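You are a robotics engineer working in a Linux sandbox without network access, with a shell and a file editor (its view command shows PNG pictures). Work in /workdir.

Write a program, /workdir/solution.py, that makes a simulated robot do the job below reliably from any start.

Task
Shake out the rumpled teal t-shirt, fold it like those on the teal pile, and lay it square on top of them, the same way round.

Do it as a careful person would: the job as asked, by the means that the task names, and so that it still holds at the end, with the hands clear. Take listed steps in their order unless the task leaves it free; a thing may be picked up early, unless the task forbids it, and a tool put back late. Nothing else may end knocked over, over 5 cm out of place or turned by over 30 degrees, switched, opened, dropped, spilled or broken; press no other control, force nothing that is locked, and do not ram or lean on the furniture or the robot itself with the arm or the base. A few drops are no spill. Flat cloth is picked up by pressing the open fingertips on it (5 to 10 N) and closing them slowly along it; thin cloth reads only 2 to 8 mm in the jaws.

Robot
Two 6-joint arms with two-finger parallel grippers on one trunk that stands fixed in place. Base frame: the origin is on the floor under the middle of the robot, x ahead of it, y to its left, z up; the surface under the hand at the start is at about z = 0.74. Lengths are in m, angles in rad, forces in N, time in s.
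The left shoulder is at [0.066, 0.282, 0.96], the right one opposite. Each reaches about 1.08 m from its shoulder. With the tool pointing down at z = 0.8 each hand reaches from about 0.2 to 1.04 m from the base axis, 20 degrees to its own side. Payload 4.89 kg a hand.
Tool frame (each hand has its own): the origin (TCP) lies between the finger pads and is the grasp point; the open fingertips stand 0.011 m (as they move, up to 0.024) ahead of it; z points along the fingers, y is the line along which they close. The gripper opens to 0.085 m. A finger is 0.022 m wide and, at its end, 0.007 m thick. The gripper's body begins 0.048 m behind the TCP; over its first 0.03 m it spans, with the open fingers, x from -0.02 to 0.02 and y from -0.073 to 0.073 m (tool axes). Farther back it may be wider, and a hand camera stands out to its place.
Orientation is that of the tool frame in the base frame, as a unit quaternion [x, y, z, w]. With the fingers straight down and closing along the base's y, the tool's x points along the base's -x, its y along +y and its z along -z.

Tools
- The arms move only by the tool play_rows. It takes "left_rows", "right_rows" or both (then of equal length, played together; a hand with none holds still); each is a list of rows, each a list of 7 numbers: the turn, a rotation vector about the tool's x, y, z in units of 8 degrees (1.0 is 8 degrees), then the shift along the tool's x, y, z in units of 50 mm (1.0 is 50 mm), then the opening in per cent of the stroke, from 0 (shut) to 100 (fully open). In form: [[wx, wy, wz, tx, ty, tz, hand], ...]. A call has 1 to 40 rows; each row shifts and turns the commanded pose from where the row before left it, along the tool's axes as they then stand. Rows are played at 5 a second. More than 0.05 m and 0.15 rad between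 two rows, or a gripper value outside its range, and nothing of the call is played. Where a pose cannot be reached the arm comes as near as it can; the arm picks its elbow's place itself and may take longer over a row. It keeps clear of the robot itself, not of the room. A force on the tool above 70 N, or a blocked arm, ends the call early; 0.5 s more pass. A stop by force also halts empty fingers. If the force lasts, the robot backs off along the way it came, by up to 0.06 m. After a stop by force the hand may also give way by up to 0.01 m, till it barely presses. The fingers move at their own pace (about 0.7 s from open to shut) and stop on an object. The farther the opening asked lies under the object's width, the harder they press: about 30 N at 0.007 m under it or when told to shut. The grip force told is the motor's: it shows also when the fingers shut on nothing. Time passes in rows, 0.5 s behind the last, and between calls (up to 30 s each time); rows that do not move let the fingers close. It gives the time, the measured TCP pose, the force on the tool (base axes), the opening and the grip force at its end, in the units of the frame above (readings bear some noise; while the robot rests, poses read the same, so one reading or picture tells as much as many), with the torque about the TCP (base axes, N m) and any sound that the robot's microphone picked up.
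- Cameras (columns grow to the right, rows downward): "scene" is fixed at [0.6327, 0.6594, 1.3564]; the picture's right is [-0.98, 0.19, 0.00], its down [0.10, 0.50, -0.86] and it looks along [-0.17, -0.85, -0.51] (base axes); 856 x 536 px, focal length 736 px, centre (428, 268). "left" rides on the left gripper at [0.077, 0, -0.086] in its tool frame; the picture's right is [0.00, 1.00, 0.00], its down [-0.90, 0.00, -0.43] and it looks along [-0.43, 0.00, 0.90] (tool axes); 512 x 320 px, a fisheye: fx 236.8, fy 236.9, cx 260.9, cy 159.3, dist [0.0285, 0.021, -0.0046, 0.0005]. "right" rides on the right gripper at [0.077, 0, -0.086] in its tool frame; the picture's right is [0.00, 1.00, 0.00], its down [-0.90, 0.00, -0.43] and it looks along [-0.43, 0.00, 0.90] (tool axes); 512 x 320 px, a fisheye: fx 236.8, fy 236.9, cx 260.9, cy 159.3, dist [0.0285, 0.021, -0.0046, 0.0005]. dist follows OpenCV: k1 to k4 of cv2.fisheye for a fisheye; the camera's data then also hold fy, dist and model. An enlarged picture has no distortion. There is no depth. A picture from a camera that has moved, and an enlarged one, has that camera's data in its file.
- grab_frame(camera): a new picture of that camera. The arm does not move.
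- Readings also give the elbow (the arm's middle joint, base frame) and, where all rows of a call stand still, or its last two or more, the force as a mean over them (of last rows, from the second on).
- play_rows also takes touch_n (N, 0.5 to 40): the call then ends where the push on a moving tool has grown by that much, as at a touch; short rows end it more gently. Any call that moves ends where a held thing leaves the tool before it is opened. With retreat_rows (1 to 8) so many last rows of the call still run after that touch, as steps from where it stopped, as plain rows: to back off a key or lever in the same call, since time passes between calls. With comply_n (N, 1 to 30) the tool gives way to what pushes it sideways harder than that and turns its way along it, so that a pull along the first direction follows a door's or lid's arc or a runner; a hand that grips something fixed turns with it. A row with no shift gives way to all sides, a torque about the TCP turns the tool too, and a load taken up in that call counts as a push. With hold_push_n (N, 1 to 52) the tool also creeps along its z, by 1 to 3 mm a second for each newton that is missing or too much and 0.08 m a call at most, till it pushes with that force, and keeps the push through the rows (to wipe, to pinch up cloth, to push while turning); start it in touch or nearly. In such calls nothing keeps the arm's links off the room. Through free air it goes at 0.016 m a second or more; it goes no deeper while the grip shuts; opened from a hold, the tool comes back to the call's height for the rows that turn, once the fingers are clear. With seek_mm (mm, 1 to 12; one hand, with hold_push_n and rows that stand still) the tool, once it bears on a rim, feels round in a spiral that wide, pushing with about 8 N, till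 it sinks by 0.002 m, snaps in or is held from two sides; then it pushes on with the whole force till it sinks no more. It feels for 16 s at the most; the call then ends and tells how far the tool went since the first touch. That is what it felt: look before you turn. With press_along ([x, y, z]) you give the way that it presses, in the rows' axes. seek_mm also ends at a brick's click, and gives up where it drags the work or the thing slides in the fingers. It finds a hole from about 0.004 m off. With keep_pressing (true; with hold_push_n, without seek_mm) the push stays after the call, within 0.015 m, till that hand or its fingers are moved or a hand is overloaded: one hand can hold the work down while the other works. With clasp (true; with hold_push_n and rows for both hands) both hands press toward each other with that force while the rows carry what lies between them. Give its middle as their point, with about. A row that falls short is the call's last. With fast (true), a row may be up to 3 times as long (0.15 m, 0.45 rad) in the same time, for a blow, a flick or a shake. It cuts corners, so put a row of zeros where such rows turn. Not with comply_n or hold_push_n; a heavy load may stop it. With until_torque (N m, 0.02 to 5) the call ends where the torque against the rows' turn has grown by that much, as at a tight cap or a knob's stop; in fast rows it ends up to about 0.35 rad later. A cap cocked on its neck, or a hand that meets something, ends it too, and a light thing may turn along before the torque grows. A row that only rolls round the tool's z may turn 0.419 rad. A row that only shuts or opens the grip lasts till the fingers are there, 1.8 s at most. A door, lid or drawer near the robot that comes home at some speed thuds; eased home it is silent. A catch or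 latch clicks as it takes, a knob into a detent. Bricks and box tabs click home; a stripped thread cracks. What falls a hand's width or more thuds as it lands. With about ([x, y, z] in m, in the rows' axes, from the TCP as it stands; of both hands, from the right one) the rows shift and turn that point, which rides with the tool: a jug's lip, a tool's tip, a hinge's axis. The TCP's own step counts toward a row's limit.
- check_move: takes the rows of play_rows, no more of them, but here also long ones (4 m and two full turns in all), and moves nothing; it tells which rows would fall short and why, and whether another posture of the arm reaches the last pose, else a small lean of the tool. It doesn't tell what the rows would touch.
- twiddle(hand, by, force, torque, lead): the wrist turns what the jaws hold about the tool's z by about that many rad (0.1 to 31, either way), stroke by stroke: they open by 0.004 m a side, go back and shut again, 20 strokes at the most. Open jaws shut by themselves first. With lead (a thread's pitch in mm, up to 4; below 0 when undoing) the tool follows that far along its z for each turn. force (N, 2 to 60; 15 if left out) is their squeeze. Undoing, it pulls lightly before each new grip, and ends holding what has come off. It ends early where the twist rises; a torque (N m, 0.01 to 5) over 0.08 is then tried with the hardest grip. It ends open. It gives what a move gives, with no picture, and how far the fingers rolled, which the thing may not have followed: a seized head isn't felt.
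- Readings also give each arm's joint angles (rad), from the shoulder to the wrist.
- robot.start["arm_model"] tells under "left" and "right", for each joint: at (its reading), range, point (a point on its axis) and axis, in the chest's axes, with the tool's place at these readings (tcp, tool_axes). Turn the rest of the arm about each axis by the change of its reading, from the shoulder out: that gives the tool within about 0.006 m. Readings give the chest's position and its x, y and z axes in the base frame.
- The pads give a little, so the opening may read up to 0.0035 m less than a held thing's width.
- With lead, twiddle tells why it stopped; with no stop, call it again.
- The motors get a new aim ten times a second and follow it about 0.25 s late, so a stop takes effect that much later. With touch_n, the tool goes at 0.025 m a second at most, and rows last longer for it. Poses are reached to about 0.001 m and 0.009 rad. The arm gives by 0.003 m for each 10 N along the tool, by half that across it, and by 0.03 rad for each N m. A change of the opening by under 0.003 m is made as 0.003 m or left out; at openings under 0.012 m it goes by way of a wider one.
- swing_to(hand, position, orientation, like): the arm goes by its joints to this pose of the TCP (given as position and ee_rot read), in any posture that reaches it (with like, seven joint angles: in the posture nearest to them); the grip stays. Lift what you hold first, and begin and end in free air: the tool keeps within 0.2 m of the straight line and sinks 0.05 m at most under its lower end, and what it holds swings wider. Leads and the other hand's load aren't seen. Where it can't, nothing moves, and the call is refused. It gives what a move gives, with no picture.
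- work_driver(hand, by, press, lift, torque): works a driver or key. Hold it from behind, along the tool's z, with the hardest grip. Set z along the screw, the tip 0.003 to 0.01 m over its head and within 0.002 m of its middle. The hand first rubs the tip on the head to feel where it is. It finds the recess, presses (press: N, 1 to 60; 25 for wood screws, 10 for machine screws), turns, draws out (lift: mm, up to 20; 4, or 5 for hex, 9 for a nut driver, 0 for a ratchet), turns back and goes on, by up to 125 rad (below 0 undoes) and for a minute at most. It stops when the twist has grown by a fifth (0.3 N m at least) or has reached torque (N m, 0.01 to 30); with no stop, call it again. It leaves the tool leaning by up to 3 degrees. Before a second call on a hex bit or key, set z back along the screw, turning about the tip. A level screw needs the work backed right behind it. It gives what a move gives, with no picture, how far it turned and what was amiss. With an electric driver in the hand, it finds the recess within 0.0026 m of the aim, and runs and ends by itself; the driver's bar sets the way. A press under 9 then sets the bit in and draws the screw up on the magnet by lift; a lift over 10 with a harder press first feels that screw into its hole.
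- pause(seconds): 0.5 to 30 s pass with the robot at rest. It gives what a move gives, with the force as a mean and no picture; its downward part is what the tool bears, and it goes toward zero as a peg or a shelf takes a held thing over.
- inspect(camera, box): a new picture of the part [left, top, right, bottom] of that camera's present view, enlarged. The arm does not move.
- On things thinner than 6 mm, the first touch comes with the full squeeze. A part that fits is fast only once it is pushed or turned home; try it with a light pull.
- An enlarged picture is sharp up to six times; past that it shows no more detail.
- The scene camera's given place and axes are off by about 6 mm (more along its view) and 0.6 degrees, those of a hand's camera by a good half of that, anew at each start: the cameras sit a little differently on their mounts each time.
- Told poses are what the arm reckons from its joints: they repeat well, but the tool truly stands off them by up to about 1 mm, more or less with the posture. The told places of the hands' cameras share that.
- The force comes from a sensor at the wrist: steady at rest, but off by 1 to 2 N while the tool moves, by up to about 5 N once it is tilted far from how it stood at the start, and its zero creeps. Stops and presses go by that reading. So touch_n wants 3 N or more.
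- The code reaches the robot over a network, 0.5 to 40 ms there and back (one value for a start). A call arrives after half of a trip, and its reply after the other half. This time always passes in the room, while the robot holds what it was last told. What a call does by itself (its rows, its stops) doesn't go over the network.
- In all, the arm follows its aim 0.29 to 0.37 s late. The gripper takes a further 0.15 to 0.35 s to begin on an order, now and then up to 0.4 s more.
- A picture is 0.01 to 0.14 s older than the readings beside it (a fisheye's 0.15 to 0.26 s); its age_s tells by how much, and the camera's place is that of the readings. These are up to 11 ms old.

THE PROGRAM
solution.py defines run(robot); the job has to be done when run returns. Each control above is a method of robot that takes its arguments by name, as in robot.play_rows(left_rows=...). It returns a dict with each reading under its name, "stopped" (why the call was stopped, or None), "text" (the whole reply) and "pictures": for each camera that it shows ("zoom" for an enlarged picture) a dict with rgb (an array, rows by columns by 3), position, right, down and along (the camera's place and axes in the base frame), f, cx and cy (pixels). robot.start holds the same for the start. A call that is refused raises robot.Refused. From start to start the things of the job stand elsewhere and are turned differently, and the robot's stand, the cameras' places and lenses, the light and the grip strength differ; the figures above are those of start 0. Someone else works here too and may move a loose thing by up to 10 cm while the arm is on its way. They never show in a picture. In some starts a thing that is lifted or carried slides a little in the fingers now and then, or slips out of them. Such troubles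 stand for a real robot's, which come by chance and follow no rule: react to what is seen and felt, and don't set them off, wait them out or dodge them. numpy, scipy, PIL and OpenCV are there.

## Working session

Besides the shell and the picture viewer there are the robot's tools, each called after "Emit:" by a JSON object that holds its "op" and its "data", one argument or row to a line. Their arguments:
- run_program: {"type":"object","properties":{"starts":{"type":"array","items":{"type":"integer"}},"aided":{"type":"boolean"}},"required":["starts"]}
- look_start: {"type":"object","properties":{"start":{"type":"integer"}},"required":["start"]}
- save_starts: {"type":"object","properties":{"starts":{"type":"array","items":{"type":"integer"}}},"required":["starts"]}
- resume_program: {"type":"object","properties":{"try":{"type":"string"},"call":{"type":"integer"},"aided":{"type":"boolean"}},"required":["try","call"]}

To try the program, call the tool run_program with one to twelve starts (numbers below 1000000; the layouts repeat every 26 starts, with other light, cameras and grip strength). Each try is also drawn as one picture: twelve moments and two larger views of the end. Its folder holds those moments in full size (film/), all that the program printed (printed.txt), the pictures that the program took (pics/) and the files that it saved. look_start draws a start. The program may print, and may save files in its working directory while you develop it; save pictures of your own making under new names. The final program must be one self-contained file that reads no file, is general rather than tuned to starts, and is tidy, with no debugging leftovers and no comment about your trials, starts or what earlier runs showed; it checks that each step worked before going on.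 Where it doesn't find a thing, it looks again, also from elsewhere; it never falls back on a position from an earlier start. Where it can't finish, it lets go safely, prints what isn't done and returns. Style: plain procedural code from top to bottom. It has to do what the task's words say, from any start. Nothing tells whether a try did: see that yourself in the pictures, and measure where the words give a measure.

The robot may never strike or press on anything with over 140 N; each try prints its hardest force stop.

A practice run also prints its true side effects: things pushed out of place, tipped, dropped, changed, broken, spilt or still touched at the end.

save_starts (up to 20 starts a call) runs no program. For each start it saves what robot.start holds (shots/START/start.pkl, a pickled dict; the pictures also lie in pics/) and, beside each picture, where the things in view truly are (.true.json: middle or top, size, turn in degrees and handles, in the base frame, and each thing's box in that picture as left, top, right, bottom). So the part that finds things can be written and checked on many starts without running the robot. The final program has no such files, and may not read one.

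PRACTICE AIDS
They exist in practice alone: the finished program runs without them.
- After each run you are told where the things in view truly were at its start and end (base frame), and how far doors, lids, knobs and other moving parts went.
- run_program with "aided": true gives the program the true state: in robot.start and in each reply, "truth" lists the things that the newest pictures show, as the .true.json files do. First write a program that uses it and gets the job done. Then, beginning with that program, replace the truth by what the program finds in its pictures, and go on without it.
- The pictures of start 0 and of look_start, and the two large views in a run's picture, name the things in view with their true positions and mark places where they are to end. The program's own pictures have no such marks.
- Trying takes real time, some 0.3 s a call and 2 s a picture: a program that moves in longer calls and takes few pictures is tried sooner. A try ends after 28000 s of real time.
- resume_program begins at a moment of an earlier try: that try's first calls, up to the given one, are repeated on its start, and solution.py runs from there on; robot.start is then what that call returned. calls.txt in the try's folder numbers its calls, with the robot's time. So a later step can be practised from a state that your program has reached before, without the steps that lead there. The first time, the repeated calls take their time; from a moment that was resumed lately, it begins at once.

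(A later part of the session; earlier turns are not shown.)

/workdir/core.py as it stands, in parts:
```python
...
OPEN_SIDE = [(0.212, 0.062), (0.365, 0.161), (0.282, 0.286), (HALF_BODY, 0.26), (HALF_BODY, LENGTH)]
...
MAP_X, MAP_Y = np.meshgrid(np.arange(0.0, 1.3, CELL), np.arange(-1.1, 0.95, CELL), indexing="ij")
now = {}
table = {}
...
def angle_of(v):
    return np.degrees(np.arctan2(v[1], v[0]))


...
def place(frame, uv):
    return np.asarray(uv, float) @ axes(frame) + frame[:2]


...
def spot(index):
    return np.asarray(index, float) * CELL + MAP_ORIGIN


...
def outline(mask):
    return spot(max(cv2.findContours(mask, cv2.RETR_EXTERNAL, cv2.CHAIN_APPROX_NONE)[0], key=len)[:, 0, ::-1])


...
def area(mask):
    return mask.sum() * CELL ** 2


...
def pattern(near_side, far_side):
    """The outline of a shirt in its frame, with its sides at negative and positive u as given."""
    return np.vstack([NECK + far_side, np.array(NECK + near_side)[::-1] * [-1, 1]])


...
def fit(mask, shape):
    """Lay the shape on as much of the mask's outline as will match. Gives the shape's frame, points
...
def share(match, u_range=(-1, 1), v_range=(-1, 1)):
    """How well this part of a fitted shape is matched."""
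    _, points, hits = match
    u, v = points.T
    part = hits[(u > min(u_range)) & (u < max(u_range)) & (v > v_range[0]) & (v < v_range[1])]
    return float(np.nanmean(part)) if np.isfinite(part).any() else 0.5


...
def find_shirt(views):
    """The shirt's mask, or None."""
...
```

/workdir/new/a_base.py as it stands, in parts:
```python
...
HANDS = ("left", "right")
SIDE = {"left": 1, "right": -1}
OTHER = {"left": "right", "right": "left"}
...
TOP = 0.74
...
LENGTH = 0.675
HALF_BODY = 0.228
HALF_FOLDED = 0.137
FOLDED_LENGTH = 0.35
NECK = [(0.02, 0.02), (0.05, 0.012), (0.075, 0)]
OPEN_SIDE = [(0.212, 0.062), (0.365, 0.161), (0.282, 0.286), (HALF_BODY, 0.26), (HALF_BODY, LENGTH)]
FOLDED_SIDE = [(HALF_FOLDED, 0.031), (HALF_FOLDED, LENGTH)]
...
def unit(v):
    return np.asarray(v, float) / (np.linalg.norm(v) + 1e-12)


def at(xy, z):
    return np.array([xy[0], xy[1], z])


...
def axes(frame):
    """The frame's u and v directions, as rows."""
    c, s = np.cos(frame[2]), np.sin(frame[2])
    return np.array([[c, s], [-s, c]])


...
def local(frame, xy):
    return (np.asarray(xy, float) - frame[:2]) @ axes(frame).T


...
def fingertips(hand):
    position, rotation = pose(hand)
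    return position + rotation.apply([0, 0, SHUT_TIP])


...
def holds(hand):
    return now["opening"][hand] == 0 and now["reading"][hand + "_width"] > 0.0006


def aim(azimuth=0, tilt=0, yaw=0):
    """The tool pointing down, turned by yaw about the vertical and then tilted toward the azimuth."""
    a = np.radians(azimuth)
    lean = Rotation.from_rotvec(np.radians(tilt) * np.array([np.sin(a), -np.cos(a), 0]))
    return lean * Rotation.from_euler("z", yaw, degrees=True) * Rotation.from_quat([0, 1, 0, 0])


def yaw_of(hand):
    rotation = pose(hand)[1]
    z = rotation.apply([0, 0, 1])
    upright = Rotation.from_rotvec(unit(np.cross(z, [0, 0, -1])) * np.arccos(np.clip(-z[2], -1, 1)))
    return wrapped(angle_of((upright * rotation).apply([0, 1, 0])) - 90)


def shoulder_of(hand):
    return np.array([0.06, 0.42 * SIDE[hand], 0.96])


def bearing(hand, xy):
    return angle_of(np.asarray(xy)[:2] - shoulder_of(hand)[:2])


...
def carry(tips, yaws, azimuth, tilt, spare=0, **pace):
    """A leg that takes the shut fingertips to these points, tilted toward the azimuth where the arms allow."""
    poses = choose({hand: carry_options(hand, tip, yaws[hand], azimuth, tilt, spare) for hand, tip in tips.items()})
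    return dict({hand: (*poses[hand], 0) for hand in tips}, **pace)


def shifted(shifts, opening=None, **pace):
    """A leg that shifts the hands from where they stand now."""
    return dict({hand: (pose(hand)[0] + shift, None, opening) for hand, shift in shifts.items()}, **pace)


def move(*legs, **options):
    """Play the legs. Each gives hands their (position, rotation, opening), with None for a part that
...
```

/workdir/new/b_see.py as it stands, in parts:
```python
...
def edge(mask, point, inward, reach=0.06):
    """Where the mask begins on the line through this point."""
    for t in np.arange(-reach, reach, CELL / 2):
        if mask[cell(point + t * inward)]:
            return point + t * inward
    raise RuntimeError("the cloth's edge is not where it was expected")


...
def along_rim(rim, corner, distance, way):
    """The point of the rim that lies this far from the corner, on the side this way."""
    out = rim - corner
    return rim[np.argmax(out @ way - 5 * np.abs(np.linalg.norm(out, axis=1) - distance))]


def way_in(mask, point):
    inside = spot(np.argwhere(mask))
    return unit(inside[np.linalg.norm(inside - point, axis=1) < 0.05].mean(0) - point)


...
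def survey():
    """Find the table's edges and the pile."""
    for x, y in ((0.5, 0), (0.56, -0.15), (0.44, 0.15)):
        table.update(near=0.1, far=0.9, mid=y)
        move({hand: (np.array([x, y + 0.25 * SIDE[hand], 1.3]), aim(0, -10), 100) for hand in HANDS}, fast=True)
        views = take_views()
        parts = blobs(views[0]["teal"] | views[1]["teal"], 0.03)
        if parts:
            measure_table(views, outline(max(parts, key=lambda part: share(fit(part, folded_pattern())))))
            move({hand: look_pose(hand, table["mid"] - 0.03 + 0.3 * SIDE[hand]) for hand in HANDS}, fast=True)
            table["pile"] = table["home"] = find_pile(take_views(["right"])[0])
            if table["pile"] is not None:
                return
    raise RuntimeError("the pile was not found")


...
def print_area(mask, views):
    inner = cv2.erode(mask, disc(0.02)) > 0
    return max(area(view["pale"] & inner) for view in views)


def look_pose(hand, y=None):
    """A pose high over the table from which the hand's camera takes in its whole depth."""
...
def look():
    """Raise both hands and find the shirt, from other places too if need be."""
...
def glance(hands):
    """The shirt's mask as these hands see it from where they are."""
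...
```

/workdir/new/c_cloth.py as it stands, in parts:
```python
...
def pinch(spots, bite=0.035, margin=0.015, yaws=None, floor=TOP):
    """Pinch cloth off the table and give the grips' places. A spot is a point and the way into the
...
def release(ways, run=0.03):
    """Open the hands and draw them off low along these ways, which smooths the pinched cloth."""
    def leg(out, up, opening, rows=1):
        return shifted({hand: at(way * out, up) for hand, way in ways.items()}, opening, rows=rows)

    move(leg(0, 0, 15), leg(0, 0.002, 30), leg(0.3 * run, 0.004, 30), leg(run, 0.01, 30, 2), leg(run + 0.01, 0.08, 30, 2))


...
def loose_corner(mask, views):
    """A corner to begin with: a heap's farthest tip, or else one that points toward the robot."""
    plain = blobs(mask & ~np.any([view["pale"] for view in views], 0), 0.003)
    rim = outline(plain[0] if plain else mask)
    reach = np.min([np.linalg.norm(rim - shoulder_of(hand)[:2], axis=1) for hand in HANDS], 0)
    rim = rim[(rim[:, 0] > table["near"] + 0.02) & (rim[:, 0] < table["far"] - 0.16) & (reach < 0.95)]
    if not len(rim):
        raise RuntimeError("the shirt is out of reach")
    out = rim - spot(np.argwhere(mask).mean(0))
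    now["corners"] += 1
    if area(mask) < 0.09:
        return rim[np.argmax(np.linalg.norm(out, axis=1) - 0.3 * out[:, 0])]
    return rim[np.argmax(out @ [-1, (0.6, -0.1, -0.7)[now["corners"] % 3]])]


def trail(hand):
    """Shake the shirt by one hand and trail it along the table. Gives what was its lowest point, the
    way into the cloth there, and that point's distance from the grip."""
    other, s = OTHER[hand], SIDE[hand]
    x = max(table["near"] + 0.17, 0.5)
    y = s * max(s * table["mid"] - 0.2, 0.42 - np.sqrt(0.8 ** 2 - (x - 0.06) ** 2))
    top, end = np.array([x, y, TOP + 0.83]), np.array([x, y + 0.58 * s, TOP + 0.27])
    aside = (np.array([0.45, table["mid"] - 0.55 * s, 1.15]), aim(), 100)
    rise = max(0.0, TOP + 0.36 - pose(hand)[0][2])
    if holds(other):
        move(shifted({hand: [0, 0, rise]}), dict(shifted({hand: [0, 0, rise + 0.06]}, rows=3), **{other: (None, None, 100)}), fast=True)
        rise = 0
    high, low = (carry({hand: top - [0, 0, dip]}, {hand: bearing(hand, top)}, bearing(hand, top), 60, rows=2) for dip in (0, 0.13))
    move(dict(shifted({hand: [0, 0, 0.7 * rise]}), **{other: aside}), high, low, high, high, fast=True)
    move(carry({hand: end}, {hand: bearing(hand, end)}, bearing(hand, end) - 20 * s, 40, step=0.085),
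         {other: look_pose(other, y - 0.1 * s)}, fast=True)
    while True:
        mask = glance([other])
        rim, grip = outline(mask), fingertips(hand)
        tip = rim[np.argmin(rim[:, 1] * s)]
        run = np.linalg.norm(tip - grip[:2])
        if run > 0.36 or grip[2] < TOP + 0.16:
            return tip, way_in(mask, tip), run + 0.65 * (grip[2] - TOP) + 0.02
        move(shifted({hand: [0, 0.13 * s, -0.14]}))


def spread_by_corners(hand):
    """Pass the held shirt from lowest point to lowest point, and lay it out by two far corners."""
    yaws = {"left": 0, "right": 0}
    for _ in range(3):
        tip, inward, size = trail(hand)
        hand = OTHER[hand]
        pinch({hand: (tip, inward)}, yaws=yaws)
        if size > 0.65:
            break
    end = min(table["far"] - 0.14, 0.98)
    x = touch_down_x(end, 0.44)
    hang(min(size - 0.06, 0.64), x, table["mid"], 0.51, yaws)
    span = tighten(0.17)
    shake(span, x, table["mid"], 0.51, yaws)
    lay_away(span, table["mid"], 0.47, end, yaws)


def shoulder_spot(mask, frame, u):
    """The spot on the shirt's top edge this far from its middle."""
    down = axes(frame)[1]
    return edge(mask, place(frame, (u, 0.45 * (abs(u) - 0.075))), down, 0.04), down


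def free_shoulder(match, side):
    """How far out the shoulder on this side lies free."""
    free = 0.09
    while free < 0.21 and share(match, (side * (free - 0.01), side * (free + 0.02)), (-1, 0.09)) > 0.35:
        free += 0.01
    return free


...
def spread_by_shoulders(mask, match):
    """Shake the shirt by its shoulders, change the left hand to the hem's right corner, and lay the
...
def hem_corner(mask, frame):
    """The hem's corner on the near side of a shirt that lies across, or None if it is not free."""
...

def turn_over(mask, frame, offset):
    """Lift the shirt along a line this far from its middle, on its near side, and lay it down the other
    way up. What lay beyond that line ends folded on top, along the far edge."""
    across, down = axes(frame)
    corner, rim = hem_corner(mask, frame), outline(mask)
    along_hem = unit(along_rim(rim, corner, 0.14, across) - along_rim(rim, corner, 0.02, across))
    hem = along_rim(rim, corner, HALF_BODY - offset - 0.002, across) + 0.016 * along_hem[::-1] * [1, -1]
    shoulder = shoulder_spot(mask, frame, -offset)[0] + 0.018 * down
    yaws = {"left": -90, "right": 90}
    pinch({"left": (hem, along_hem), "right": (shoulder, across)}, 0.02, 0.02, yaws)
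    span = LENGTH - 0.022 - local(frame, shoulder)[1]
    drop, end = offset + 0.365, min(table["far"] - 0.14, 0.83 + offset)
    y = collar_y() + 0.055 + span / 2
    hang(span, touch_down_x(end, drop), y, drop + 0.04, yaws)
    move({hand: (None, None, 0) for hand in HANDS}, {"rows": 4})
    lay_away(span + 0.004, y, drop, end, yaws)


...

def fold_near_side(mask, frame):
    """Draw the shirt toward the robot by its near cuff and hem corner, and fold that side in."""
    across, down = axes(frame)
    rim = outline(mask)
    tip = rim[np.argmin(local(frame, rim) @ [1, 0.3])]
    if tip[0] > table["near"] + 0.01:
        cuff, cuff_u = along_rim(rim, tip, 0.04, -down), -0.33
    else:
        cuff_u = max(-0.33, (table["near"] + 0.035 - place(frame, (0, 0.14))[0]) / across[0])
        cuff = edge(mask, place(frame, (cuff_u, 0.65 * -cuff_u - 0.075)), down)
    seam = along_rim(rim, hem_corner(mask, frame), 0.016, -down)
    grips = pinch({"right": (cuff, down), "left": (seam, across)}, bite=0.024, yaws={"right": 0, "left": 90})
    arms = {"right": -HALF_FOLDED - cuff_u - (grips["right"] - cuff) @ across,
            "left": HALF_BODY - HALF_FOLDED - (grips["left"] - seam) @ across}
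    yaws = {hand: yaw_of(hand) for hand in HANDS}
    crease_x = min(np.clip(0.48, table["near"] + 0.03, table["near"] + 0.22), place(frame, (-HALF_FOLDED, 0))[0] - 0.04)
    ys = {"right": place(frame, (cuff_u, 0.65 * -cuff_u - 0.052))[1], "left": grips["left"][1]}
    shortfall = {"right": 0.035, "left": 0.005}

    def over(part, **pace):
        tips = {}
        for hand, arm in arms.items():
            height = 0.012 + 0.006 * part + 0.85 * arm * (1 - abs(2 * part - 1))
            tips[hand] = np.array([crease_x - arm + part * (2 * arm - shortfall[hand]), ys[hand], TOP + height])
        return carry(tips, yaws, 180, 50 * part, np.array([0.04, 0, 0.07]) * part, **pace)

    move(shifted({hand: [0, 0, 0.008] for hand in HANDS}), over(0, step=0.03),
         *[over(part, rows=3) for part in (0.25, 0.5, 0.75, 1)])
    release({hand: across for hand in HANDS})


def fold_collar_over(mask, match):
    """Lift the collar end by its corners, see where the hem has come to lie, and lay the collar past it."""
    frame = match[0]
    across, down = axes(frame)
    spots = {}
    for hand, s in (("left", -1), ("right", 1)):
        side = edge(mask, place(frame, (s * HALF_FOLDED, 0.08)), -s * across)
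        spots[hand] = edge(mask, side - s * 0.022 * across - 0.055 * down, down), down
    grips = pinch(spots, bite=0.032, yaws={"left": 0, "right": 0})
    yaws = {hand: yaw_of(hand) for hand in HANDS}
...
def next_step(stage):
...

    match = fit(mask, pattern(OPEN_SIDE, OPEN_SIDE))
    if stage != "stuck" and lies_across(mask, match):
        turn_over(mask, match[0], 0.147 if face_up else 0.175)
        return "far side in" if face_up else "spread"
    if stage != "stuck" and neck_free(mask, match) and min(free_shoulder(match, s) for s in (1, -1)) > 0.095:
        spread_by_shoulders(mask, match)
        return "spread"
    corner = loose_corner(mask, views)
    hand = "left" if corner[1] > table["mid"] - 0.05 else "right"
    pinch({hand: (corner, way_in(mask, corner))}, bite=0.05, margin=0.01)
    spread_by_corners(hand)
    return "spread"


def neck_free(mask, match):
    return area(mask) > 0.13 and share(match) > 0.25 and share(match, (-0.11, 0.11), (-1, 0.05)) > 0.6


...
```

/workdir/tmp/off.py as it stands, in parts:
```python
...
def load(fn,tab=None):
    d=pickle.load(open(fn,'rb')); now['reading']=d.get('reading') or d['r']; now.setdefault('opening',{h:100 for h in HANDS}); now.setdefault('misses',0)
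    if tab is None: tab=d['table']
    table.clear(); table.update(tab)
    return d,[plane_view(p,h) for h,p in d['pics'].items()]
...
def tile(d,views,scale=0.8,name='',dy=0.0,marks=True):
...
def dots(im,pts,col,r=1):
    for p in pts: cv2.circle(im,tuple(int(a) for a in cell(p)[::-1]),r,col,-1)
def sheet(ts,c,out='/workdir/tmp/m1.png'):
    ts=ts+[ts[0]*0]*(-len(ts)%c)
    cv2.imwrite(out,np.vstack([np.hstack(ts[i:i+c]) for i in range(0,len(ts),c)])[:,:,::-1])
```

```bash
cd /workdir; cat > tmp/t21.py <<'E'
exec(open('/workdir/tmp/off.py').read())
S=[]
for f in sys.argv[1:]: S+=pickle.load(open(f,'rb'))
R=[]
for s in S:
    table.clear(); table.update(s['table']); m=np.unpackbits(s['mask']).reshape(MAP_X.shape)
    if area(m)<0.13 or area(m)>0.235: continue
    mt=fit(m,pattern(OPEN_SIDE,OPEN_SIDE)); nk=np.array(s['T']['neck'][:2])
    err=np.linalg.norm(place(mt[0],(0,0.02))-nk)
    R.append((share(mt),s['name'],area(m),err,share(mt,(-.11,.11),(-1,.05)),share(mt,(-.2,.2),(-1,.08)),min(share(mt,(q*.08,q*.16),(-1,.08)) for q in (1,-1)),max(share(mt,(q*.2,q*1),(-1,.3)) for q in (1,-1)),min(free_shoulder(mt,q) for q in (1,-1)),neck_free(m,mt) and min(free_shoulder(mt,q) for q in (1,-1))>0.095))
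for r in sorted(R): print('%-17s'%r[1],'A%.3f'%r[2],'all %.2f'%r[0],'err %.3f'%r[3],'neck %.2f top %.2f minsh %.2f sleeve %.2f free %.2f'%r[4:9],'ACC' if r[9] else '   ','good' if r[3]<0.03 else '')
E
python3 tmp/t21.py tmp/set1.pkl
```

```text
019_start13/042   A0.139 all 0.16 err 0.084 neck 0.79 top 0.54 minsh 0.22 sleeve 0.30 free 0.10     
020_start22/100   A0.173 all 0.17 err 0.394 neck 0.71 top 0.68 minsh 0.76 sleeve 0.25 free 0.18     
020_start13/032   A0.184 all 0.19 err 0.144 neck 0.76 top 0.79 minsh 0.82 sleeve 0.16 free 0.19     
007_start17/028   A0.188 all 0.20 err 0.432 neck 0.61 top 0.74 minsh 0.82 sleeve 0.28 free 0.20     
009_start17/016   A0.177 all 0.21 err 0.049 neck 0.35 top 0.46 minsh 0.64 sleeve 0.10 free 0.17     
020_start13/129   A0.169 all 0.21 err 0.190 neck 0.32 top 0.26 minsh 0.00 sleeve 0.08 free 0.09     
019_start3/121    A0.213 all 0.23 err 0.265 neck 0.21 top 0.51 minsh 0.57 sleeve 0.57 free 0.09     
009_start13/022   A0.193 all 0.23 err 0.014 neck 0.82 top 0.77 minsh 0.52 sleeve 0.50 free 0.13     good
007_start22/026   A0.161 all 0.23 err 0.631 neck 0.19 top 0.33 minsh 0.01 sleeve 0.61 free 0.09     
020_start17/082   A0.168 all 0.24 err 0.016 neck 0.66 top 0.70 minsh 0.67 sleeve 0.64 free 0.21     good
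009_start22/066   A0.215 all 0.24 err 0.198 neck 0.51 top 0.36 minsh 0.01 sleeve 0.46 free 0.09     
009_start22/080   A0.209 all 0.24 err 0.213 neck 0.65 top 0.44 minsh 0.27 sleeve 0.29 free 0.09     
007_start3/034    A0.157 all 0.25 err 0.135 neck 0.46 top 0.45 minsh 0.00 sleeve 0.73 free 0.09     
019_start9/105    A0.218 all 0.25 err 0.017 neck 0.19 top 0.32 minsh 0.00 sleeve 0.59 free 0.09     good
007_start3/024    A0.180 all 0.25 err 0.128 neck 0.37 top 0.63 minsh 0.87 sleeve 0.25 free 0.21     
020_start3/044    A0.167 all 0.25 err 0.024 neck 0.39 top 0.63 minsh 0.84 sleeve 0.74 free 0.21     good
020_start17/121   A0.177 all 0.25 err 0.012 neck 0.71 top 0.79 minsh 0.82 sleeve 0.66 free 0.20 ACC good
009_start6/022    A0.185 all 0.26 err 0.230 neck 0.00 top 0.00 minsh 0.00 sleeve 0.08 free 0.09     
019_start13/025   A0.176 all 0.27 err 0.010 neck 0.53 top 0.50 minsh 0.00 sleeve 0.72 free 0.09     good
019_start9/122    A0.189 all 0.28 err 0.002 neck 0.91 top 0.88 minsh 0.81 sleeve 0.56 free 0.21 ACC good
008_start17/016   A0.187 all 0.28 err 0.079 neck 0.34 top 0.59 minsh 0.67 sleeve 0.36 free 0.21     
007_start17/018   A0.186 all 0.28 err 0.013 neck 0.77 top 0.70 minsh 0.57 sleeve 0.30 free 0.14 ACC good
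019_start0/114    A0.204 all 0.28 err 0.138 neck 0.00 top 0.00 minsh 0.00 sleeve 0.04 free 0.09     
019_start3/083    A0.217 all 0.28 err 0.024 neck 0.04 top 0.21 minsh 0.00 sleeve 0.83 free 0.09     good
020_start0/059    A0.148 all 0.29 err 0.192 neck 0.00 top 0.00 minsh 0.00 sleeve 0.19 free 0.09     
008_start6/016    A0.181 all 0.29 err 0.074 neck 0.35 top 0.58 minsh 0.77 sleeve 0.40 free 0.21     
020_start3/026    A0.179 all 0.30 err 0.012 neck 0.66 top 0.58 minsh 0.04 sleeve 0.84 free 0.09     good
008_start13/022   A0.192 all 0.30 err 0.321 neck 0.00 top 0.02 minsh 0.00 sleeve 0.56 free 0.09     
009_start22/052   A0.210 all 0.30 err 0.209 neck 0.00 top 0.10 minsh 0.00 sleeve 0.38 free 0.09     
007_start13/024   A0.196 all 0.31 err 0.006 neck 0.69 top 0.60 minsh 0.14 sleeve 0.44 free 0.09     good
009_start22/038   A0.203 all 0.31 err 0.202 neck 0.00 top 0.03 minsh 0.00 sleeve 0.26 free 0.09     
020_start22/063   A0.178 all 0.31 err 0.626 neck 0.11 top 0.28 minsh 0.00 sleeve 0.66 free 0.09     
020_start9/079    A0.182 all 0.31 err 0.659 neck 0.57 top 0.37 minsh 0.02 sleeve 0.09 free 0.09     
019_start9/025    A0.198 all 0.31 err 0.016 neck 0.85 top 0.75 minsh 0.63 sleeve 0.80 free 0.15 ACC good
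014_start13/011   A0.191 all 0.31 err 0.662 neck 0.56 top 0.36 minsh 0.01 sleeve 0.17 free 0.09     
008_start22/024   A0.191 all 0.32 err 0.211 neck 0.00 top 0.06 minsh 0.00 sleeve 0.36 free 0.09     
020_start0/041    A0.177 all 0.32 err 0.219 neck 0.00 top 0.10 minsh 0.00 sleeve 0.68 free 0.09     
020_start0/118    A0.203 all 0.33 err 0.051 neck 0.17 top 0.26 minsh 0.00 sleeve 0.12 free 0.09     
009_start0/016    A0.186 all 0.33 err 0.016 neck 0.41 top 0.61 minsh 0.91 sleeve 0.62 free 0.19     good
020_start13/099   A0.198 all 0.34 err 0.652 neck 0.55 top 0.37 minsh 0.03 sleeve 0.08 free 0.09     
019_start3/100    A0.194 all 0.34 err 0.014 neck 0.73 top 0.84 minsh 0.94 sleeve 0.81 free 0.21 ACC good
007_start9/034    A0.195 all 0.35 err 0.074 neck 0.01 top 0.12 minsh 0.00 sleeve 0.83 free 0.09     
007_start6/018    A0.200 all 0.36 err 0.021 neck 0.69 top 0.82 minsh 0.93 sleeve 0.77 free 0.21 ACC good
009_start22/024   A0.194 all 0.37 err 0.184 neck 0.01 top 0.09 minsh 0.00 sleeve 0.29 free 0.09     
019_start0/131    A0.203 all 0.38 err 0.014 neck 0.68 top 0.76 minsh 0.56 sleeve 0.87 free 0.21 ACC good
019_start3/041    A0.200 all 0.38 err 0.009 neck 0.86 top 0.75 minsh 0.56 sleeve 0.87 free 0.14 ACC good
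020_start13/050   A0.203 all 0.40 err 0.016 neck 0.84 top 0.87 minsh 0.83 sleeve 0.86 free 0.21 ACC good
020_start9/026    A0.207 all 0.41 err 0.017 neck 0.87 top 0.87 minsh 0.90 sleeve 0.88 free 0.20 ACC good
009_start0/030    A0.189 all 0.41 err 0.014 neck 0.91 top 0.93 minsh 0.87 sleeve 0.72 free 0.21 ACC good
020_start22/045   A0.221 all 0.42 err 0.074 neck 0.07 top 0.23 minsh 0.00 sleeve 0.84 free 0.09     
009_start3/078    A0.220 all 0.42 err 0.005 neck 0.81 top 0.85 minsh 0.11 sleeve 0.50 free 0.09     good
020_start17/046   A0.204 all 0.42 err 0.016 neck 0.56 top 0.75 minsh 0.93 sleeve 0.85 free 0.21     good
020_start13/058   A0.210 all 0.42 err 0.015 neck 0.83 top 0.81 minsh 0.73 sleeve 0.80 free 0.21 ACC good
020_start0/077    A0.184 all 0.43 err 0.014 neck 0.86 top 0.90 minsh 0.87 sleeve 0.88 free 0.21 ACC good
009_start6/057    A0.183 all 0.43 err 0.639 neck 0.73 top 0.87 minsh 0.50 sleeve 0.50 free 0.21 ACC 
008_start0/024    A0.192 all 0.43 err 0.014 neck 0.91 top 0.92 minsh 0.87 sleeve 0.81 free 0.21 ACC good
019_start9/084    A0.196 all 0.43 err 0.013 neck 0.84 top 0.91 minsh 0.96 sleeve 0.82 free 0.21 ACC good
009_start3/022    A0.202 all 0.43 err 0.008 neck 0.86 top 0.90 minsh 0.87 sleeve 0.72 free 0.21 ACC good
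007_start9/024    A0.231 all 0.44 err 0.014 neck 0.81 top 0.73 minsh 0.45 sleeve 0.65 free 0.16 ACC good
009_start17/030   A0.207 all 0.46 err 0.012 neck 0.89 top 0.76 minsh 0.57 sleeve 0.67 free 0.14 ACC good
019_start22/033   A0.220 all 0.46 err 0.012 neck 0.81 top 0.86 minsh 0.81 sleeve 0.86 free 0.21 ACC good
020_start22/118   A0.224 all 0.46 err 0.014 neck 0.78 top 0.86 minsh 0.90 sleeve 0.82 free 0.21 ACC good
020_start22/081   A0.215 all 0.46 err 0.016 neck 0.88 top 0.90 minsh 0.79 sleeve 0.82 free 0.21 ACC good
009_start3/064    A0.219 all 0.48 err 0.068 neck 0.51 top 0.35 minsh 0.03 sleeve 0.50 free 0.09     
020_start3/062    A0.214 all 0.48 err 0.008 neck 0.79 top 0.87 minsh 0.88 sleeve 0.79 free 0.21 ACC good
020_start9/117    A0.228 all 0.48 err 0.025 neck 0.40 top 0.65 minsh 0.92 sleeve 0.86 free 0.21     good
019_start0/033    A0.225 all 0.49 err 0.016 neck 0.83 top 0.81 minsh 0.50 sleeve 0.74 free 0.21 ACC good
008_start3/022    A0.226 all 0.50 err 0.016 neck 0.61 top 0.76 minsh 0.83 sleeve 0.79 free 0.21 ACC good
009_start3/036    A0.211 all 0.51 err 0.015 neck 0.92 top 0.87 minsh 0.40 sleeve 0.85 free 0.11 ACC good
010_start13/010   A0.157 all 0.51 err 0.663 neck 0.63 top 0.43 minsh 0.26 sleeve 0.50 free 0.12 ACC 
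011_start13/010   A0.175 all 0.53 err 0.139 neck 0.79 top 0.57 minsh 0.50 sleeve 0.50 free 0.15 ACC 
008_start0/035    A0.222 all 0.53 err 0.011 neck 0.96 top 0.96 minsh 0.97 sleeve 0.82 free 0.21 ACC good
020_start3/115    A0.167 all 0.53 err 0.088 neck 0.03 top 0.26 minsh 0.33 sleeve 0.50 free 0.09     
009_start3/050    A0.178 all 0.54 err 0.008 neck 0.96 top 0.95 minsh 0.50 sleeve 0.84 free 0.21 ACC good
009_start13/071   A0.178 all 0.56 err 0.125 neck 0.51 top 0.43 minsh 0.50 sleeve 0.50 free 0.15     
008_start6/027    A0.206 all 0.59 err 0.019 neck 0.92 top 0.93 minsh 0.93 sleeve 0.83 free 0.21 ACC good
008_start3/033    A0.222 all 0.61 err 0.007 neck 0.96 top 0.97 minsh 0.50 sleeve 0.81 free 0.21 ACC good
```

```bash
cd /workdir; cat > tmp/t22.py <<'E'
exec(open('/workdir/tmp/off.py').read())
ts=[]
for run in sys.argv[1:]:
  for rd in sorted(glob.glob(f'runs/{run}_start*')):
    fs=sorted(glob.glob(rd+'/*_look.pkl'))
    for fn in fs[1:4]:
        d=pickle.load(open(fn,'rb'))
        if len(d['pics'])==2: break
    d,vs=load(fn); m=find_shirt(vs); im=tile(d,vs); now['corners']=0
    dots(im,outline(m)[::2],(0,0,255),0)
    c=loose_corner(m,vs); dots(im,[c],(255,255,0),2)
    i,j=np.int32(np.argwhere(m).mean(0)); ts.append(cv2.resize(im[i-70:i+70,j-70:j+70][::-1,::-1],None,fx=2.2,fy=2.2))
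    rim=outline(m); out=rim-spot((i,j)); r=np.linalg.norm(out,axis=1); cuff=np.array(d['T']['own_corners'][3][:2])
    k=np.argmin(np.linalg.norm(rim-cuff,axis=1))
    print(rd,'cuff at',round(angle_of(cuff-spot((i,j)))),'r %.3f'%r[max(0,k-10):k+10].max(),'max %.3f'%r.max(),'picked',round(angle_of(c-spot((i,j)))))
sheet(ts,6)
E
python3 tmp/t22.py 019 020
```

```text
runs/019_start0 cuff at 97 r 0.126 max 0.136 picked 168
runs/019_start13 cuff at 118 r 0.126 max 0.135 picked 136
runs/019_start17 cuff at 107 r 0.127 max 0.136 picked 172
runs/019_start22 cuff at 102 r 0.128 max 0.133 picked 172
runs/019_start3 cuff at 113 r 0.123 max 0.135 picked 131
runs/019_start9 cuff at 107 r 0.123 max 0.136 picked 126
runs/020_start0 cuff at 98 r 0.123 max 0.134 picked 170
runs/020_start13 cuff at 118 r 0.125 max 0.136 picked 137
runs/020_start17 cuff at 107 r 0.127 max 0.137 picked 172
runs/020_start22 cuff at 102 r 0.124 max 0.133 picked 171
runs/020_start3 cuff at 113 r 0.123 max 0.135 picked 132
runs/020_start9 cuff at 107 r 0.125 max 0.137 picked 124
```

View /workdir/tmp/m1.png

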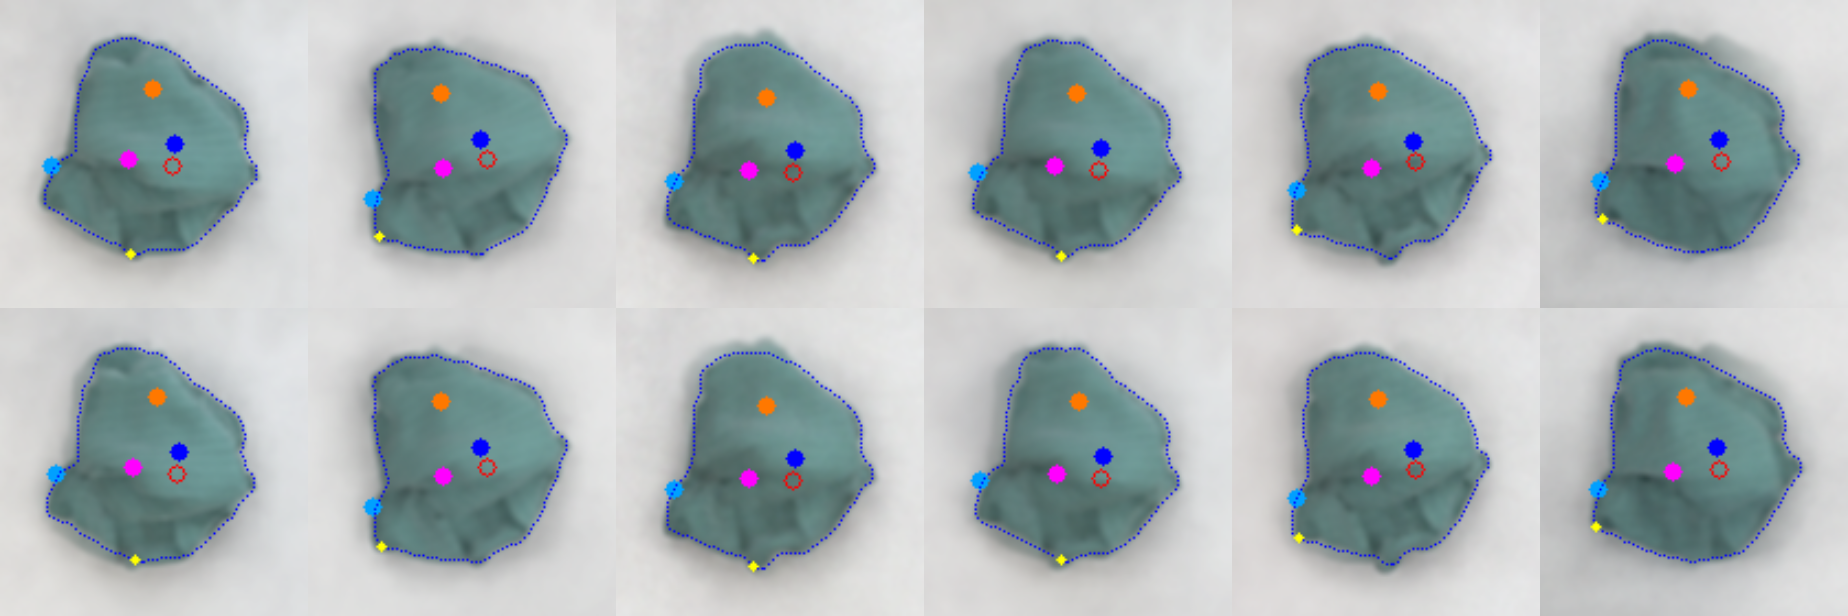

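```bash
cd /workdir; mkdir -p old020; cp new/*.py old020/; python3 - <<'E'
import re
p='new/c_cloth.py'; s=open(p).read()
def sub(a,b,new):
    global s
    i=s.index(a); j=s.index(b,i) if b else len(s)
    s=s[:i]+new+s[j:]
s=s.replace('''    """A corner to begin with: a heap's farthest tip, or else one that points toward the robot."""''','''    """A corner to begin with: a heap's tip that sticks out toward the left arm, or else one toward the robot."""''')
s=s.replace("np.linalg.norm(out, axis=1) - 0.3 * out[:, 0])]","np.linalg.norm(out, axis=1) + out @ [-0.2, 0.3])]")
sub('def trail(hand):','def spread_by_corners','''def trail(hand):
    """Shake the shirt by one hand and trail it along the table. Gives what was its lowest point, the
    way into the cloth there, and that point's distance from the grip."""
    other, s = OTHER[hand], SIDE[hand]
    x = max(table["near"] + 0.17, 0.5)
    y = s * max(s * table["mid"] - 0.2, 0.42 - np.sqrt(0.8 ** 2 - (x - 0.06) ** 2))
    aside = (np.array([0.45, table["mid"] - 0.55 * s, 1.15]), aim(), 100)

    def to(tip, swerve, tilt, **pace):
        return carry({hand: tip}, {hand: bearing(hand, tip)}, bearing(hand, tip) + swerve, tilt, **pace)

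    grip = fingertips(hand)
    lift = carry({hand: at(grip, max(grip[2], TOP + 0.3))}, {hand: yaw_of(hand)}, bearing(hand, grip), 20)
    move(lift, {other: (None, None, 100), "rows": 1 + 2 * holds(other)}, fast=True)
    size = 0.75
    for _ in range(2):
        high, low = (to(np.array([x, y, TOP + size + rise]), 0, 60, rows=2) for rise in (0.08, -0.05))
        move(dict(high, **{other: aside}), low, high, high, fast=True)
        move(to(np.array([x, y + 0.77 * size * s, TOP + 0.36 * size]), -20 * s, 40, step=0.085),
             {other: look_pose(other, y - 0.1 * s)}, fast=True)
        mask = glance([other])
        rim, grip = outline(mask), fingertips(hand)
        tip = rim[np.argmin(rim[:, 1] * s)]
        size = np.linalg.norm(tip - grip[:2]) + 0.65 * (grip[2] - TOP) + 0.02
        if size > 0.53:
            break
        size = max(size, 0.36) + 0.04
    return tip, way_in(mask, tip), size


''')
sub('def turn_over(','    shoulder = shoulder_spot(mask, frame, -offset)','''def turn_over(mask, frame, offset):
    """Lift the shirt along a line this far from its middle, on its near side, and lay it down the other
    way up. What lay beyond that line ends folded on top, along the far edge."""
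    across, down = axes(frame)
    corner, rim = hem_corner(mask, frame), outline(mask)
    along_hem = unit(along_rim(rim, corner, 0.14, across) - along_rim(rim, corner, 0.02, across))
    hem = along_rim(rim, corner, HALF_BODY - offset + 0.008, across) + 0.016 * along_hem[::-1] * [1, -1]
''')
sub('def fold_near_side(',None,'''def fold_near_side(mask, frame):
    """Draw the shirt toward the robot by its near cuff and hem corner, and fold that side in."""
    across, down = axes(frame)
    cuff = edge(mask, place(frame, (-0.33, 0.18)), across, 0.08)
    cuff += across * max(0, table["near"] + 0.035 - cuff[0])
    seam = along_rim(outline(mask), hem_corner(mask, frame), 0.016, -down)
    far = {hand: edge(mask, place(frame, (HALF_FOLDED, v)), -across) for hand, v in (("right", 0.18), ("left", 0.65))}
    grips = pinch({"right": (cuff, across), "left": (seam, across)}, bite=0.024, yaws={"right": 90, "left": 90})
    yaws = {hand: yaw_of(hand) for hand in HANDS}
    crease_x = np.clip(0.48, table["near"] + 0.03, table["near"] + 0.22)
    far_x = min(crease_x + 2 * HALF_FOLDED, far["right"][0] - 0.04, far["left"][0] - 0.04)
    stretch, width = {"right": 0.02, "left": 0.009}, {"right": 0.266, "left": 0.26}

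    def over(part, **pace):
        tips = {}
        for hand, grip in grips.items():
            flap = (far[hand] - grip) @ across - width[hand]
            x = far_x - width[hand] + flap * (2 * part - 1) - stretch[hand] * (1 - part)
            tips[hand] = np.array([x, grip[1], TOP + 0.012 + 0.006 * part + 0.85 * flap * (1 - abs(2 * part - 1))])
        return carry(tips, yaws, 180, 35 * part, np.array([0.04, 0, 0.07]) * part, **pace)

    move(shifted({hand: [0, 0, 0.008] for hand in HANDS}), over(0, step=0.03),
         *[over(part, rows=3) for part in (0.25, 0.5, 0.75, 1)])
    release({hand: across for hand in HANDS})


def centred(mask, frame, levels):
    """The frame set midway between the cloth's sides at these values of v, and the widths there."""
    across = axes(frame)[0]
    low, high = (np.array([local(frame, edge(mask, place(frame, (s * HALF_FOLDED, v)), -s * across, 0.08))[0] for v in levels])
                 for s in (-1, 1))
    slope, offset = np.polyfit(levels, (low + high) / 2, 1)
    return np.r_[place(frame, (offset, 0)), frame[2] - slope], high - low


def end_of(mask, frame, v, way):
    """The v at which the cloth ends this way (1 or -1), sought near this v."""
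    inward = -way * axes(frame)[1]
    return np.mean([local(frame, edge(mask, place(frame, (u, v)), inward, 0.1))[1] for u in (-0.075, 0.075)])


def overhang(mask, frame, half_width, first_v, last_v):
    """How far the mask sticks out of this rectangle."""
    u, v = local(frame, outline(mask)).T
    return max(np.abs(u).max() - half_width, first_v - v.min(), v.max() - last_v)


def strip_frame(mask):
    """The frame of the shirt with both sides folded in, or None if it is not even and of the pile's width."""
    match = fit(mask, pattern(FOLDED_SIDE, FOLDED_SIDE))
    if abs(match[0][2]) > 0.3 or share(match) < 0.4:
        return None
    frame, widths = centred(mask, match[0], np.linspace(0.06, 0.63, 7))
    even = np.abs(widths - 2 * HALF_FOLDED).max() < LEEWAY and overhang(mask, frame, HALF_FOLDED, -0.01, LENGTH + 0.01) < LEEWAY
    return frame if even else None


def fold_collar_over(mask, frame):
    """Roll the collar end over by its corners, low so that the sleeves stay in, and lay it past the hem."""
    across, down = axes(frame)
    spots = {}
    for hand, s in (("left", -1), ("right", 1)):
        side = edge(mask, place(frame, (s * HALF_FOLDED, 0.08)), -s * across)
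        spots[hand] = edge(mask, side - s * 0.022 * across - 0.055 * down, down), down
    grips = pinch(spots, bite=0.032, yaws={"left": 0, "right": 0})
    yaws = {hand: yaw_of(hand) for hand in HANDS}
    middle = local(frame, (grips["left"] + grips["right"]) / 2)
    held = {hand: (local(frame, grip) - middle) * [1.015, 1] for hand, grip in grips.items()}

    far_x = place(frame, (HALF_FOLDED, LENGTH))[0]
    hem_y = np.sqrt(1.06 ** 2 - (far_x - 0.02 - shoulder_of("right")[0]) ** 2) + shoulder_of("right")[1] - 0.075
    back = max(0, place(frame, (0, LENGTH))[1] - hem_y)
    path = [(middle[1] + 0.03, 0.1 if back else 0.06), (0.2, 0.08), (LENGTH - 0.14, 0.08)]
    move(*[carry({hand: at(place(frame, held[hand] + [middle[0], v - back]), TOP + height) for hand in HANDS}, yaws, 0, 0, step=0.04)
           for v, height in path])

    mask = glance(HANDS)
    hem_v = end_of(mask, frame, LENGTH - back, 1)
    sides = [edge(mask, place(frame, (s * HALF_FOLDED, hem_v - 0.04)), -s * across) for s in (-1, 1)]
    hem = np.r_[np.mean(sides, 0) + 0.04 * down, frame[2]]
    path = [(-0.06, 0.075, 20), (-0.005, 0.05, 35), (0.015, 0.025, 45)]
    move(*[carry({hand: at(place(hem, held[hand] * [1, -1] + [0, past]), TOP + height) for hand in HANDS},
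                 yaws, angle_of(-down), tilt, at(0.03 * down, 0), step=0.03) for past, height, tilt in path])
    release({hand: down for hand in HANDS})


def folded_frame(mask):
    """The frame about the middle of the folded shirt, whose collar lies to the left, and its size."""
    frame = centred(mask, np.r_[spot(np.argwhere(mask).mean(0)), np.pi], np.linspace(-0.11, 0.13, 5))[0]
    frame, widths = centred(mask, frame, np.linspace(-0.11, 0.15, 6))
    first, last = (end_of(mask, frame, way * FOLDED_LENGTH / 2, way) for way in (-1, 1))
    return np.r_[place(frame, (0, (first + last) / 2)), frame[2]], widths.mean(), last - first


def is_neat(mask):
    frame, width, length = folded_frame(mask)
    return (abs(width - 2 * HALF_FOLDED - 0.004) < LEEWAY and abs(length - FOLDED_LENGTH) < LEEWAY
            and overhang(mask, frame, width / 2, -length / 2, length / 2) < LEEWAY - 0.004)


def neck_free(mask, match):
    """Whether the neck, both shoulders and a sleeve lie on the outline."""
    return (area(mask) > 0.13 and share(match, (-0.2, 0.2), (-1, 0.08)) > 0.6
            and max(share(match, (0.2 * s, s), (-1, 0.3)) for s in (1, -1)) > 0.55
            and min(free_shoulder(match, s) for s in (1, -1)) > 0.095)


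def lies_across(mask, match):
    """Whether the collar lies to the right, with the near shoulder and the near hem corner free."""
    return (area(mask) > 0.18 and abs(match[0][2]) < 0.35 and share(match, (-0.11, 0.05), (-1, 0.05)) > 0.5
            and free_shoulder(match, -1) > 0.17 and hem_corner(mask, match[0]) is not None)


def next_step(stage):
    """Look at the shirt, check that the last step worked, take the step that is due and name its result."""
    for hand in HANDS:
        if holds(hand):
            spread_by_corners(hand)
            return "spread"
    mask, views = look()
    face_up = print_area(mask, views) > 0.0004

    if stage == "folded" and face_up and is_neat(mask):
        return "checked"
    frame = strip_frame(mask) if stage == "both sides in" else None
    if frame is not None:
        fold_collar_over(mask, frame)
        return "folded"
    if stage == "far side in" and not face_up:
        match = fit(mask, pattern(OPEN_SIDE, FOLDED_SIDE))
        if lies_across(mask, match) and share(match, (0.1, 1)) > 0.4 and share(match, v_range=(0.65, 1)) > 0.3:
            fold_near_side(mask, match[0])
            return "both sides in"

    match = fit(mask, pattern(OPEN_SIDE, OPEN_SIDE))
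    if stage != "stuck" and now["turns"] < 4 and lies_across(mask, match):
        now["turns"] += 1
        turn_over(mask, match[0], 0.135 if face_up else 0.175)
        return "far side in" if face_up else "spread"
    if stage != "stuck" and now["turns"] == 0 and neck_free(mask, match):
        spread_by_shoulders(mask, match)
        return "spread"
    now["turns"] = 0
    corner = loose_corner(mask, views)
    hand = "left" if corner[1] > table["mid"] - 0.05 else "right"
    pinch({hand: (corner, way_in(mask, corner))}, bite=0.042, margin=0.012)
    spread_by_corners(hand)
    return "spread"
''')
s=s.replace('''    yaws = {"left": 0, "right": 0}
    for _ in range(3):
        tip, inward''','''    yaws = {"left": 0, "right": 0}
    now["turns"] = 0
    for _ in range(3):
        tip, inward''').replace('''    now["turns"] = 0
    corner = loose''','''    corner = loose''')
open(p,'w').write(s)

p='new/a_base.py'; s=open(p).read()
s=s.replace("FOLDED_LENGTH = 0.35\n","FOLDED_LENGTH = 0.35\nLEEWAY = 0.018\n")
open(p,'w').write(s)
p='new/b_see.py'; s=open(p).read()
s=s.replace('table["pile"] = table["home"] = find_pile','table["pile"] = find_pile')
open(p,'w').write(s)
E
cat tmp/mock.py
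```

```text
import sys,os,pickle
src=open('/workdir/solution.py').read(); DIR='/tmp/mock/'+(sys.argv[1] if len(sys.argv)>1 else 'x').replace(':','_'); os.makedirs(DIR,exist_ok=True); os.chdir(DIR)
exec(src); _D['mock']=True; _D['limit']=235
World={}
class Mock:
    class Refused(Exception): pass
    def __init__(s):
        s.p={h:np.array([0.55,0.3*SIDE[h],1.08]) for h in HANDS}; s.R={h:aim() for h in HANDS}; s.g={h:100 for h in HANDS}; s.t=0; s.start=s.reply(); s.bad=[]
    def reply(s):
        r=dict(clock=round(s.t,1),stopped=None,text='clock',pictures={h:dict(position=s.p[h]+s.R[h].apply([0.077,0,-0.086])) for h in HANDS})
        for h in HANDS: r.update({h+'_position':s.p[h].tolist(),h+'_ee_rot':s.R[h].as_quat().tolist(),h+'_width':max(0.004,s.g[h]*0.00085),h+'_grasp_force':0,h+'_wrist_force':[0,0,0]})
        return r
    def play_rows(s,fast=False,**kw):
        n=max(len(kw.get(h+'_rows',[])) for h in HANDS); who=_who2()
        if kw.get('touch_n')==4: n=int(n*0.6)
        for i in range(n):
            for h in HANDS:
                if h+'_rows' not in kw: continue
                row=np.array(kw[h+'_rows'][i]); k=3 if fast else 1
                assert np.linalg.norm(row[3:6])*0.05<=0.05*k+1e-9 and np.linalg.norm(row[:3])*np.radians(8)<=0.15*k+1e-9 and 0<=row[6]<=100,row
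                s.p[h]=s.p[h]+s.R[h].apply(row[3:6]*0.05); s.R[h]=s.R[h]*Rotation.from_rotvec(row[:3]*np.radians(8)); s.g[h]=row[6]
                ch,q=joints(h,s.p[h],s.R[h]); d=np.linalg.norm(ch[3]-shoulder_of(h))
                body=s.p[h]+s.R[h].apply([[0,0,-0.06],[0,0,-0.3],[0.04,0,-0.086]])
                rim=s.p[h]+s.R[h].apply([[0.11, 0.025, -0.065], [0.11, -0.025, -0.065], [0, 0.07, -0.05],[0, -0.07, -0.05], [-0.08, 0, -0.13]])
                why=[w for w,b in (('far',d>0.817),('near',d<0.17),('sing',q<0.2),('wall',body[:,0].max()>World['E']+0.58),('rim',rim[:,2].min()<TOP+0.004)) if b]
                if why: s.bad.append((who+str(_D['n']+1),h[0],why[0],np.round(s.p[h],2).tolist(),round(float(d),3),round(float(q),2)))
            g=arm_gap(*[skeleton(h,s.p[h],s.R[h]) for h in HANDS])
            if g<0.135: s.bad.append((who+str(_D['n']+1),'gap',round(g,3)))
        s.t+=0.2*n+0.5; r=s.reply()
        if kw.get('touch_n')==4: r['stopped']='touch'
        return r
    def grab_frame(s,camera): return s.reply()
    def pause(s,seconds): s.t+=seconds; return s.reply()
def _who2():
    f=sys._getframe(2); names=[]
    while f and len(names)<2:
        if f.f_code.co_name not in ('move','wrapper','call'): names.append(f.f_code.co_name)
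        f=f.f_back
    return '<'.join(names)
def plane_view(picture,hand,z=0):
    E,mid=World['E'],World['mid']; teal=np.zeros(MAP_X.shape,np.uint8)
    pile=table['pile'] if table.get('pile') is not None else np.r_[E+0.251,mid-0.565,np.pi/2]
    polys=[place(pile,folded_pattern())]+([World['poly']] if World['poly'] is not None else [])
    for poly in polys: cv2.fillPoly(teal,[np.int32([cell(p)[::-1] for p in poly])],1)
    rgb=np.ones(MAP_X.shape+(3,),np.float32); rgb[MAP_X<E]=0.4; rgb[MAP_Y>mid+0.42]=(0.7,0.5,0.3); rgb[teal>0]=(0.2,0.4,0.35)
    orange=np.zeros(MAP_X.shape,bool)
    for c in [pile[:2]]+([np.mean(World['poly'],0)] if World['up'] else []):
        k=np.hypot(MAP_X-c[0],MAP_Y-c[1])<0.035; rgb[k]=(0.9,0.6,0.4); teal[k]=0; orange|=k
    return dict(picture=picture,hand=hand,seen=np.ones(MAP_X.shape,bool),rgb=rgb,teal=teal>0,pale=teal==0,orange=orange,weight=np.ones(MAP_X.shape,np.float32))
def put(poly,up=False): World.update(poly=None if poly is None else np.array(poly),up=up)
OPEN=pattern(OPEN_SIDE,OPEN_SIDE)
def after_corners(out,hand):
    side=World['side']; x1=fingertips('left')[0]; mid=World['mid']
    A=np.array([0.228,0.66])*[-side,1]; C=np.array([0.365,0.161])*[side,1]
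    d=(A-C)*side; f=np.r_[0,0,np.pi/2-np.arctan2(d[1],d[0])]; f[:2]=np.array([x1,mid])-place(f,(A+C)/2)
    q=place(f,resample(OPEN,0.01)[0]); put(q[q[:,0]<x1+0.01]); World['st']='diag'
def before_glance(hands):
    if World['st']=='collar':
        f=World['f']; f[1]=min(f[1],fingertips('left')[1]+0.46-LENGTH); put(place(f,pattern(FOLDED_SIDE,FOLDED_SIDE))); World['st']='x'
    if len(hands)==1:
        g=fingertips(OTHER[hands[0]])
        if World['st']=='sh':
            hx=max(World['E']+0.07,0.36); y=g[1]+0.36
            put([[hx,y-0.22],[hx,y+0.22],[hx+0.3,y+0.2],[g[0],g[1]]])
        else:
            s=-SIDE[hands[0]]; put([[g[0],g[1]-0.48*s],[g[0]+0.1,g[1]-0.2*s],[g[0],g[1]],[g[0]-0.1,g[1]-0.2*s]])
def after_lay(out,span,y,drop,end,yaws):
    World['lay']=(y+span/2,y-span/2,end)
def after_sh(out,*a):
    yl,yr,end=World['lay']; World['st']='flat'; put(place(np.r_[end-0.2,yl-0.655,0],OPEN),World['side']>0)
def after_turn(out,mask,match,offset):
    yl,yr,end=World['lay']; f=np.r_[end+0.005-offset,yl-0.66,0]
    put(place(f,pattern(OPEN_SIDE,[(offset-0.01,0.031),(offset-0.01,LENGTH)])),not World['up'])
def after_side(out,mask,match):
    f=match.copy(); f[0]=min(f[0],np.clip(0.48,table['near']+0.03,table['near']+0.22)+HALF_FOLDED); World['f']=f
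    put(place(f,pattern(FOLDED_SIDE,FOLDED_SIDE)))
def after_collar(out,mask,match):
    g=(fingertips('left')+fingertips('right'))/2; World['f']=f=np.r_[g[0],g[1]+0.02-FOLDED_LENGTH/2,np.pi]; put(place(f,folded_pattern()),True)
_wrap('spread_by_corners',after=after_corners); _wrap('glance',before=before_glance); _wrap('lay_away',after=after_lay)
_wrap('spread_by_shoulders',before=lambda *a:World.update(st='sh'),after=after_sh); _wrap('turn_over',after=after_turn)
_wrap('fold_near_side',after=after_side); _wrap('fold_collar_over',before=lambda *a:World.update(st='collar'),after=after_collar); _wrap('draw_onto_pile',after=lambda *a:put(None))
def trial(E,mid,side):
    table.clear(); World.update(E=E,mid=mid,side=side,st='heap'); c=np.array([E+0.25,mid-0.06]); put(c+[[-.1,-.1],[.1,-.1],[.12,.1],[-.13,.12]])
    if os.path.exists('log.txt'): os.remove('log.txt')
    m=Mock(); run(m); log=open('log.txt').read(); os.rename('log.txt',f'log_{E}_{mid}_{side}.txt')
    print(E,mid,side,'t',round(m.t),'calls',_D['n'],' '.join(l.split()[1][:11] for l in log.split('\n') if l.startswith('==')))
    for l in sorted(set(l for l in log.split('\n') if l.startswith('!!'))): print('    ',l)
    seen={}
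    for b in m.bad: seen.setdefault(b[:3] if b[1]!='gap' else b[:2],[]).append(b)
    for k,v in seen.items(): print('    ',len(v),min(v,key=lambda b:b[2]) if k[1]=='gap' else v[len(v)//2])
ALL=[(0.44,0.12),(0.44,-0.17),(0.54,0.03),(0.49,0.19),(0.29,-0.02),(0.19,0.17),(0.44,-0.02),(0.44,0.03),(0.49,-0.02),(0.49,0.08),(0.39,-0.02),(0.39,0.03),(0.39,0.08),(0.34,0.03),(0.34,0.08),(0.29,0.08)]
if __name__=='__main__':
    for E,mid in eval('ALL['+(sys.argv[1] if len(sys.argv)>1 else ':6')+']'):
        trial(E,mid,1 if round(E*100+mid*100)%2 else -1)
```

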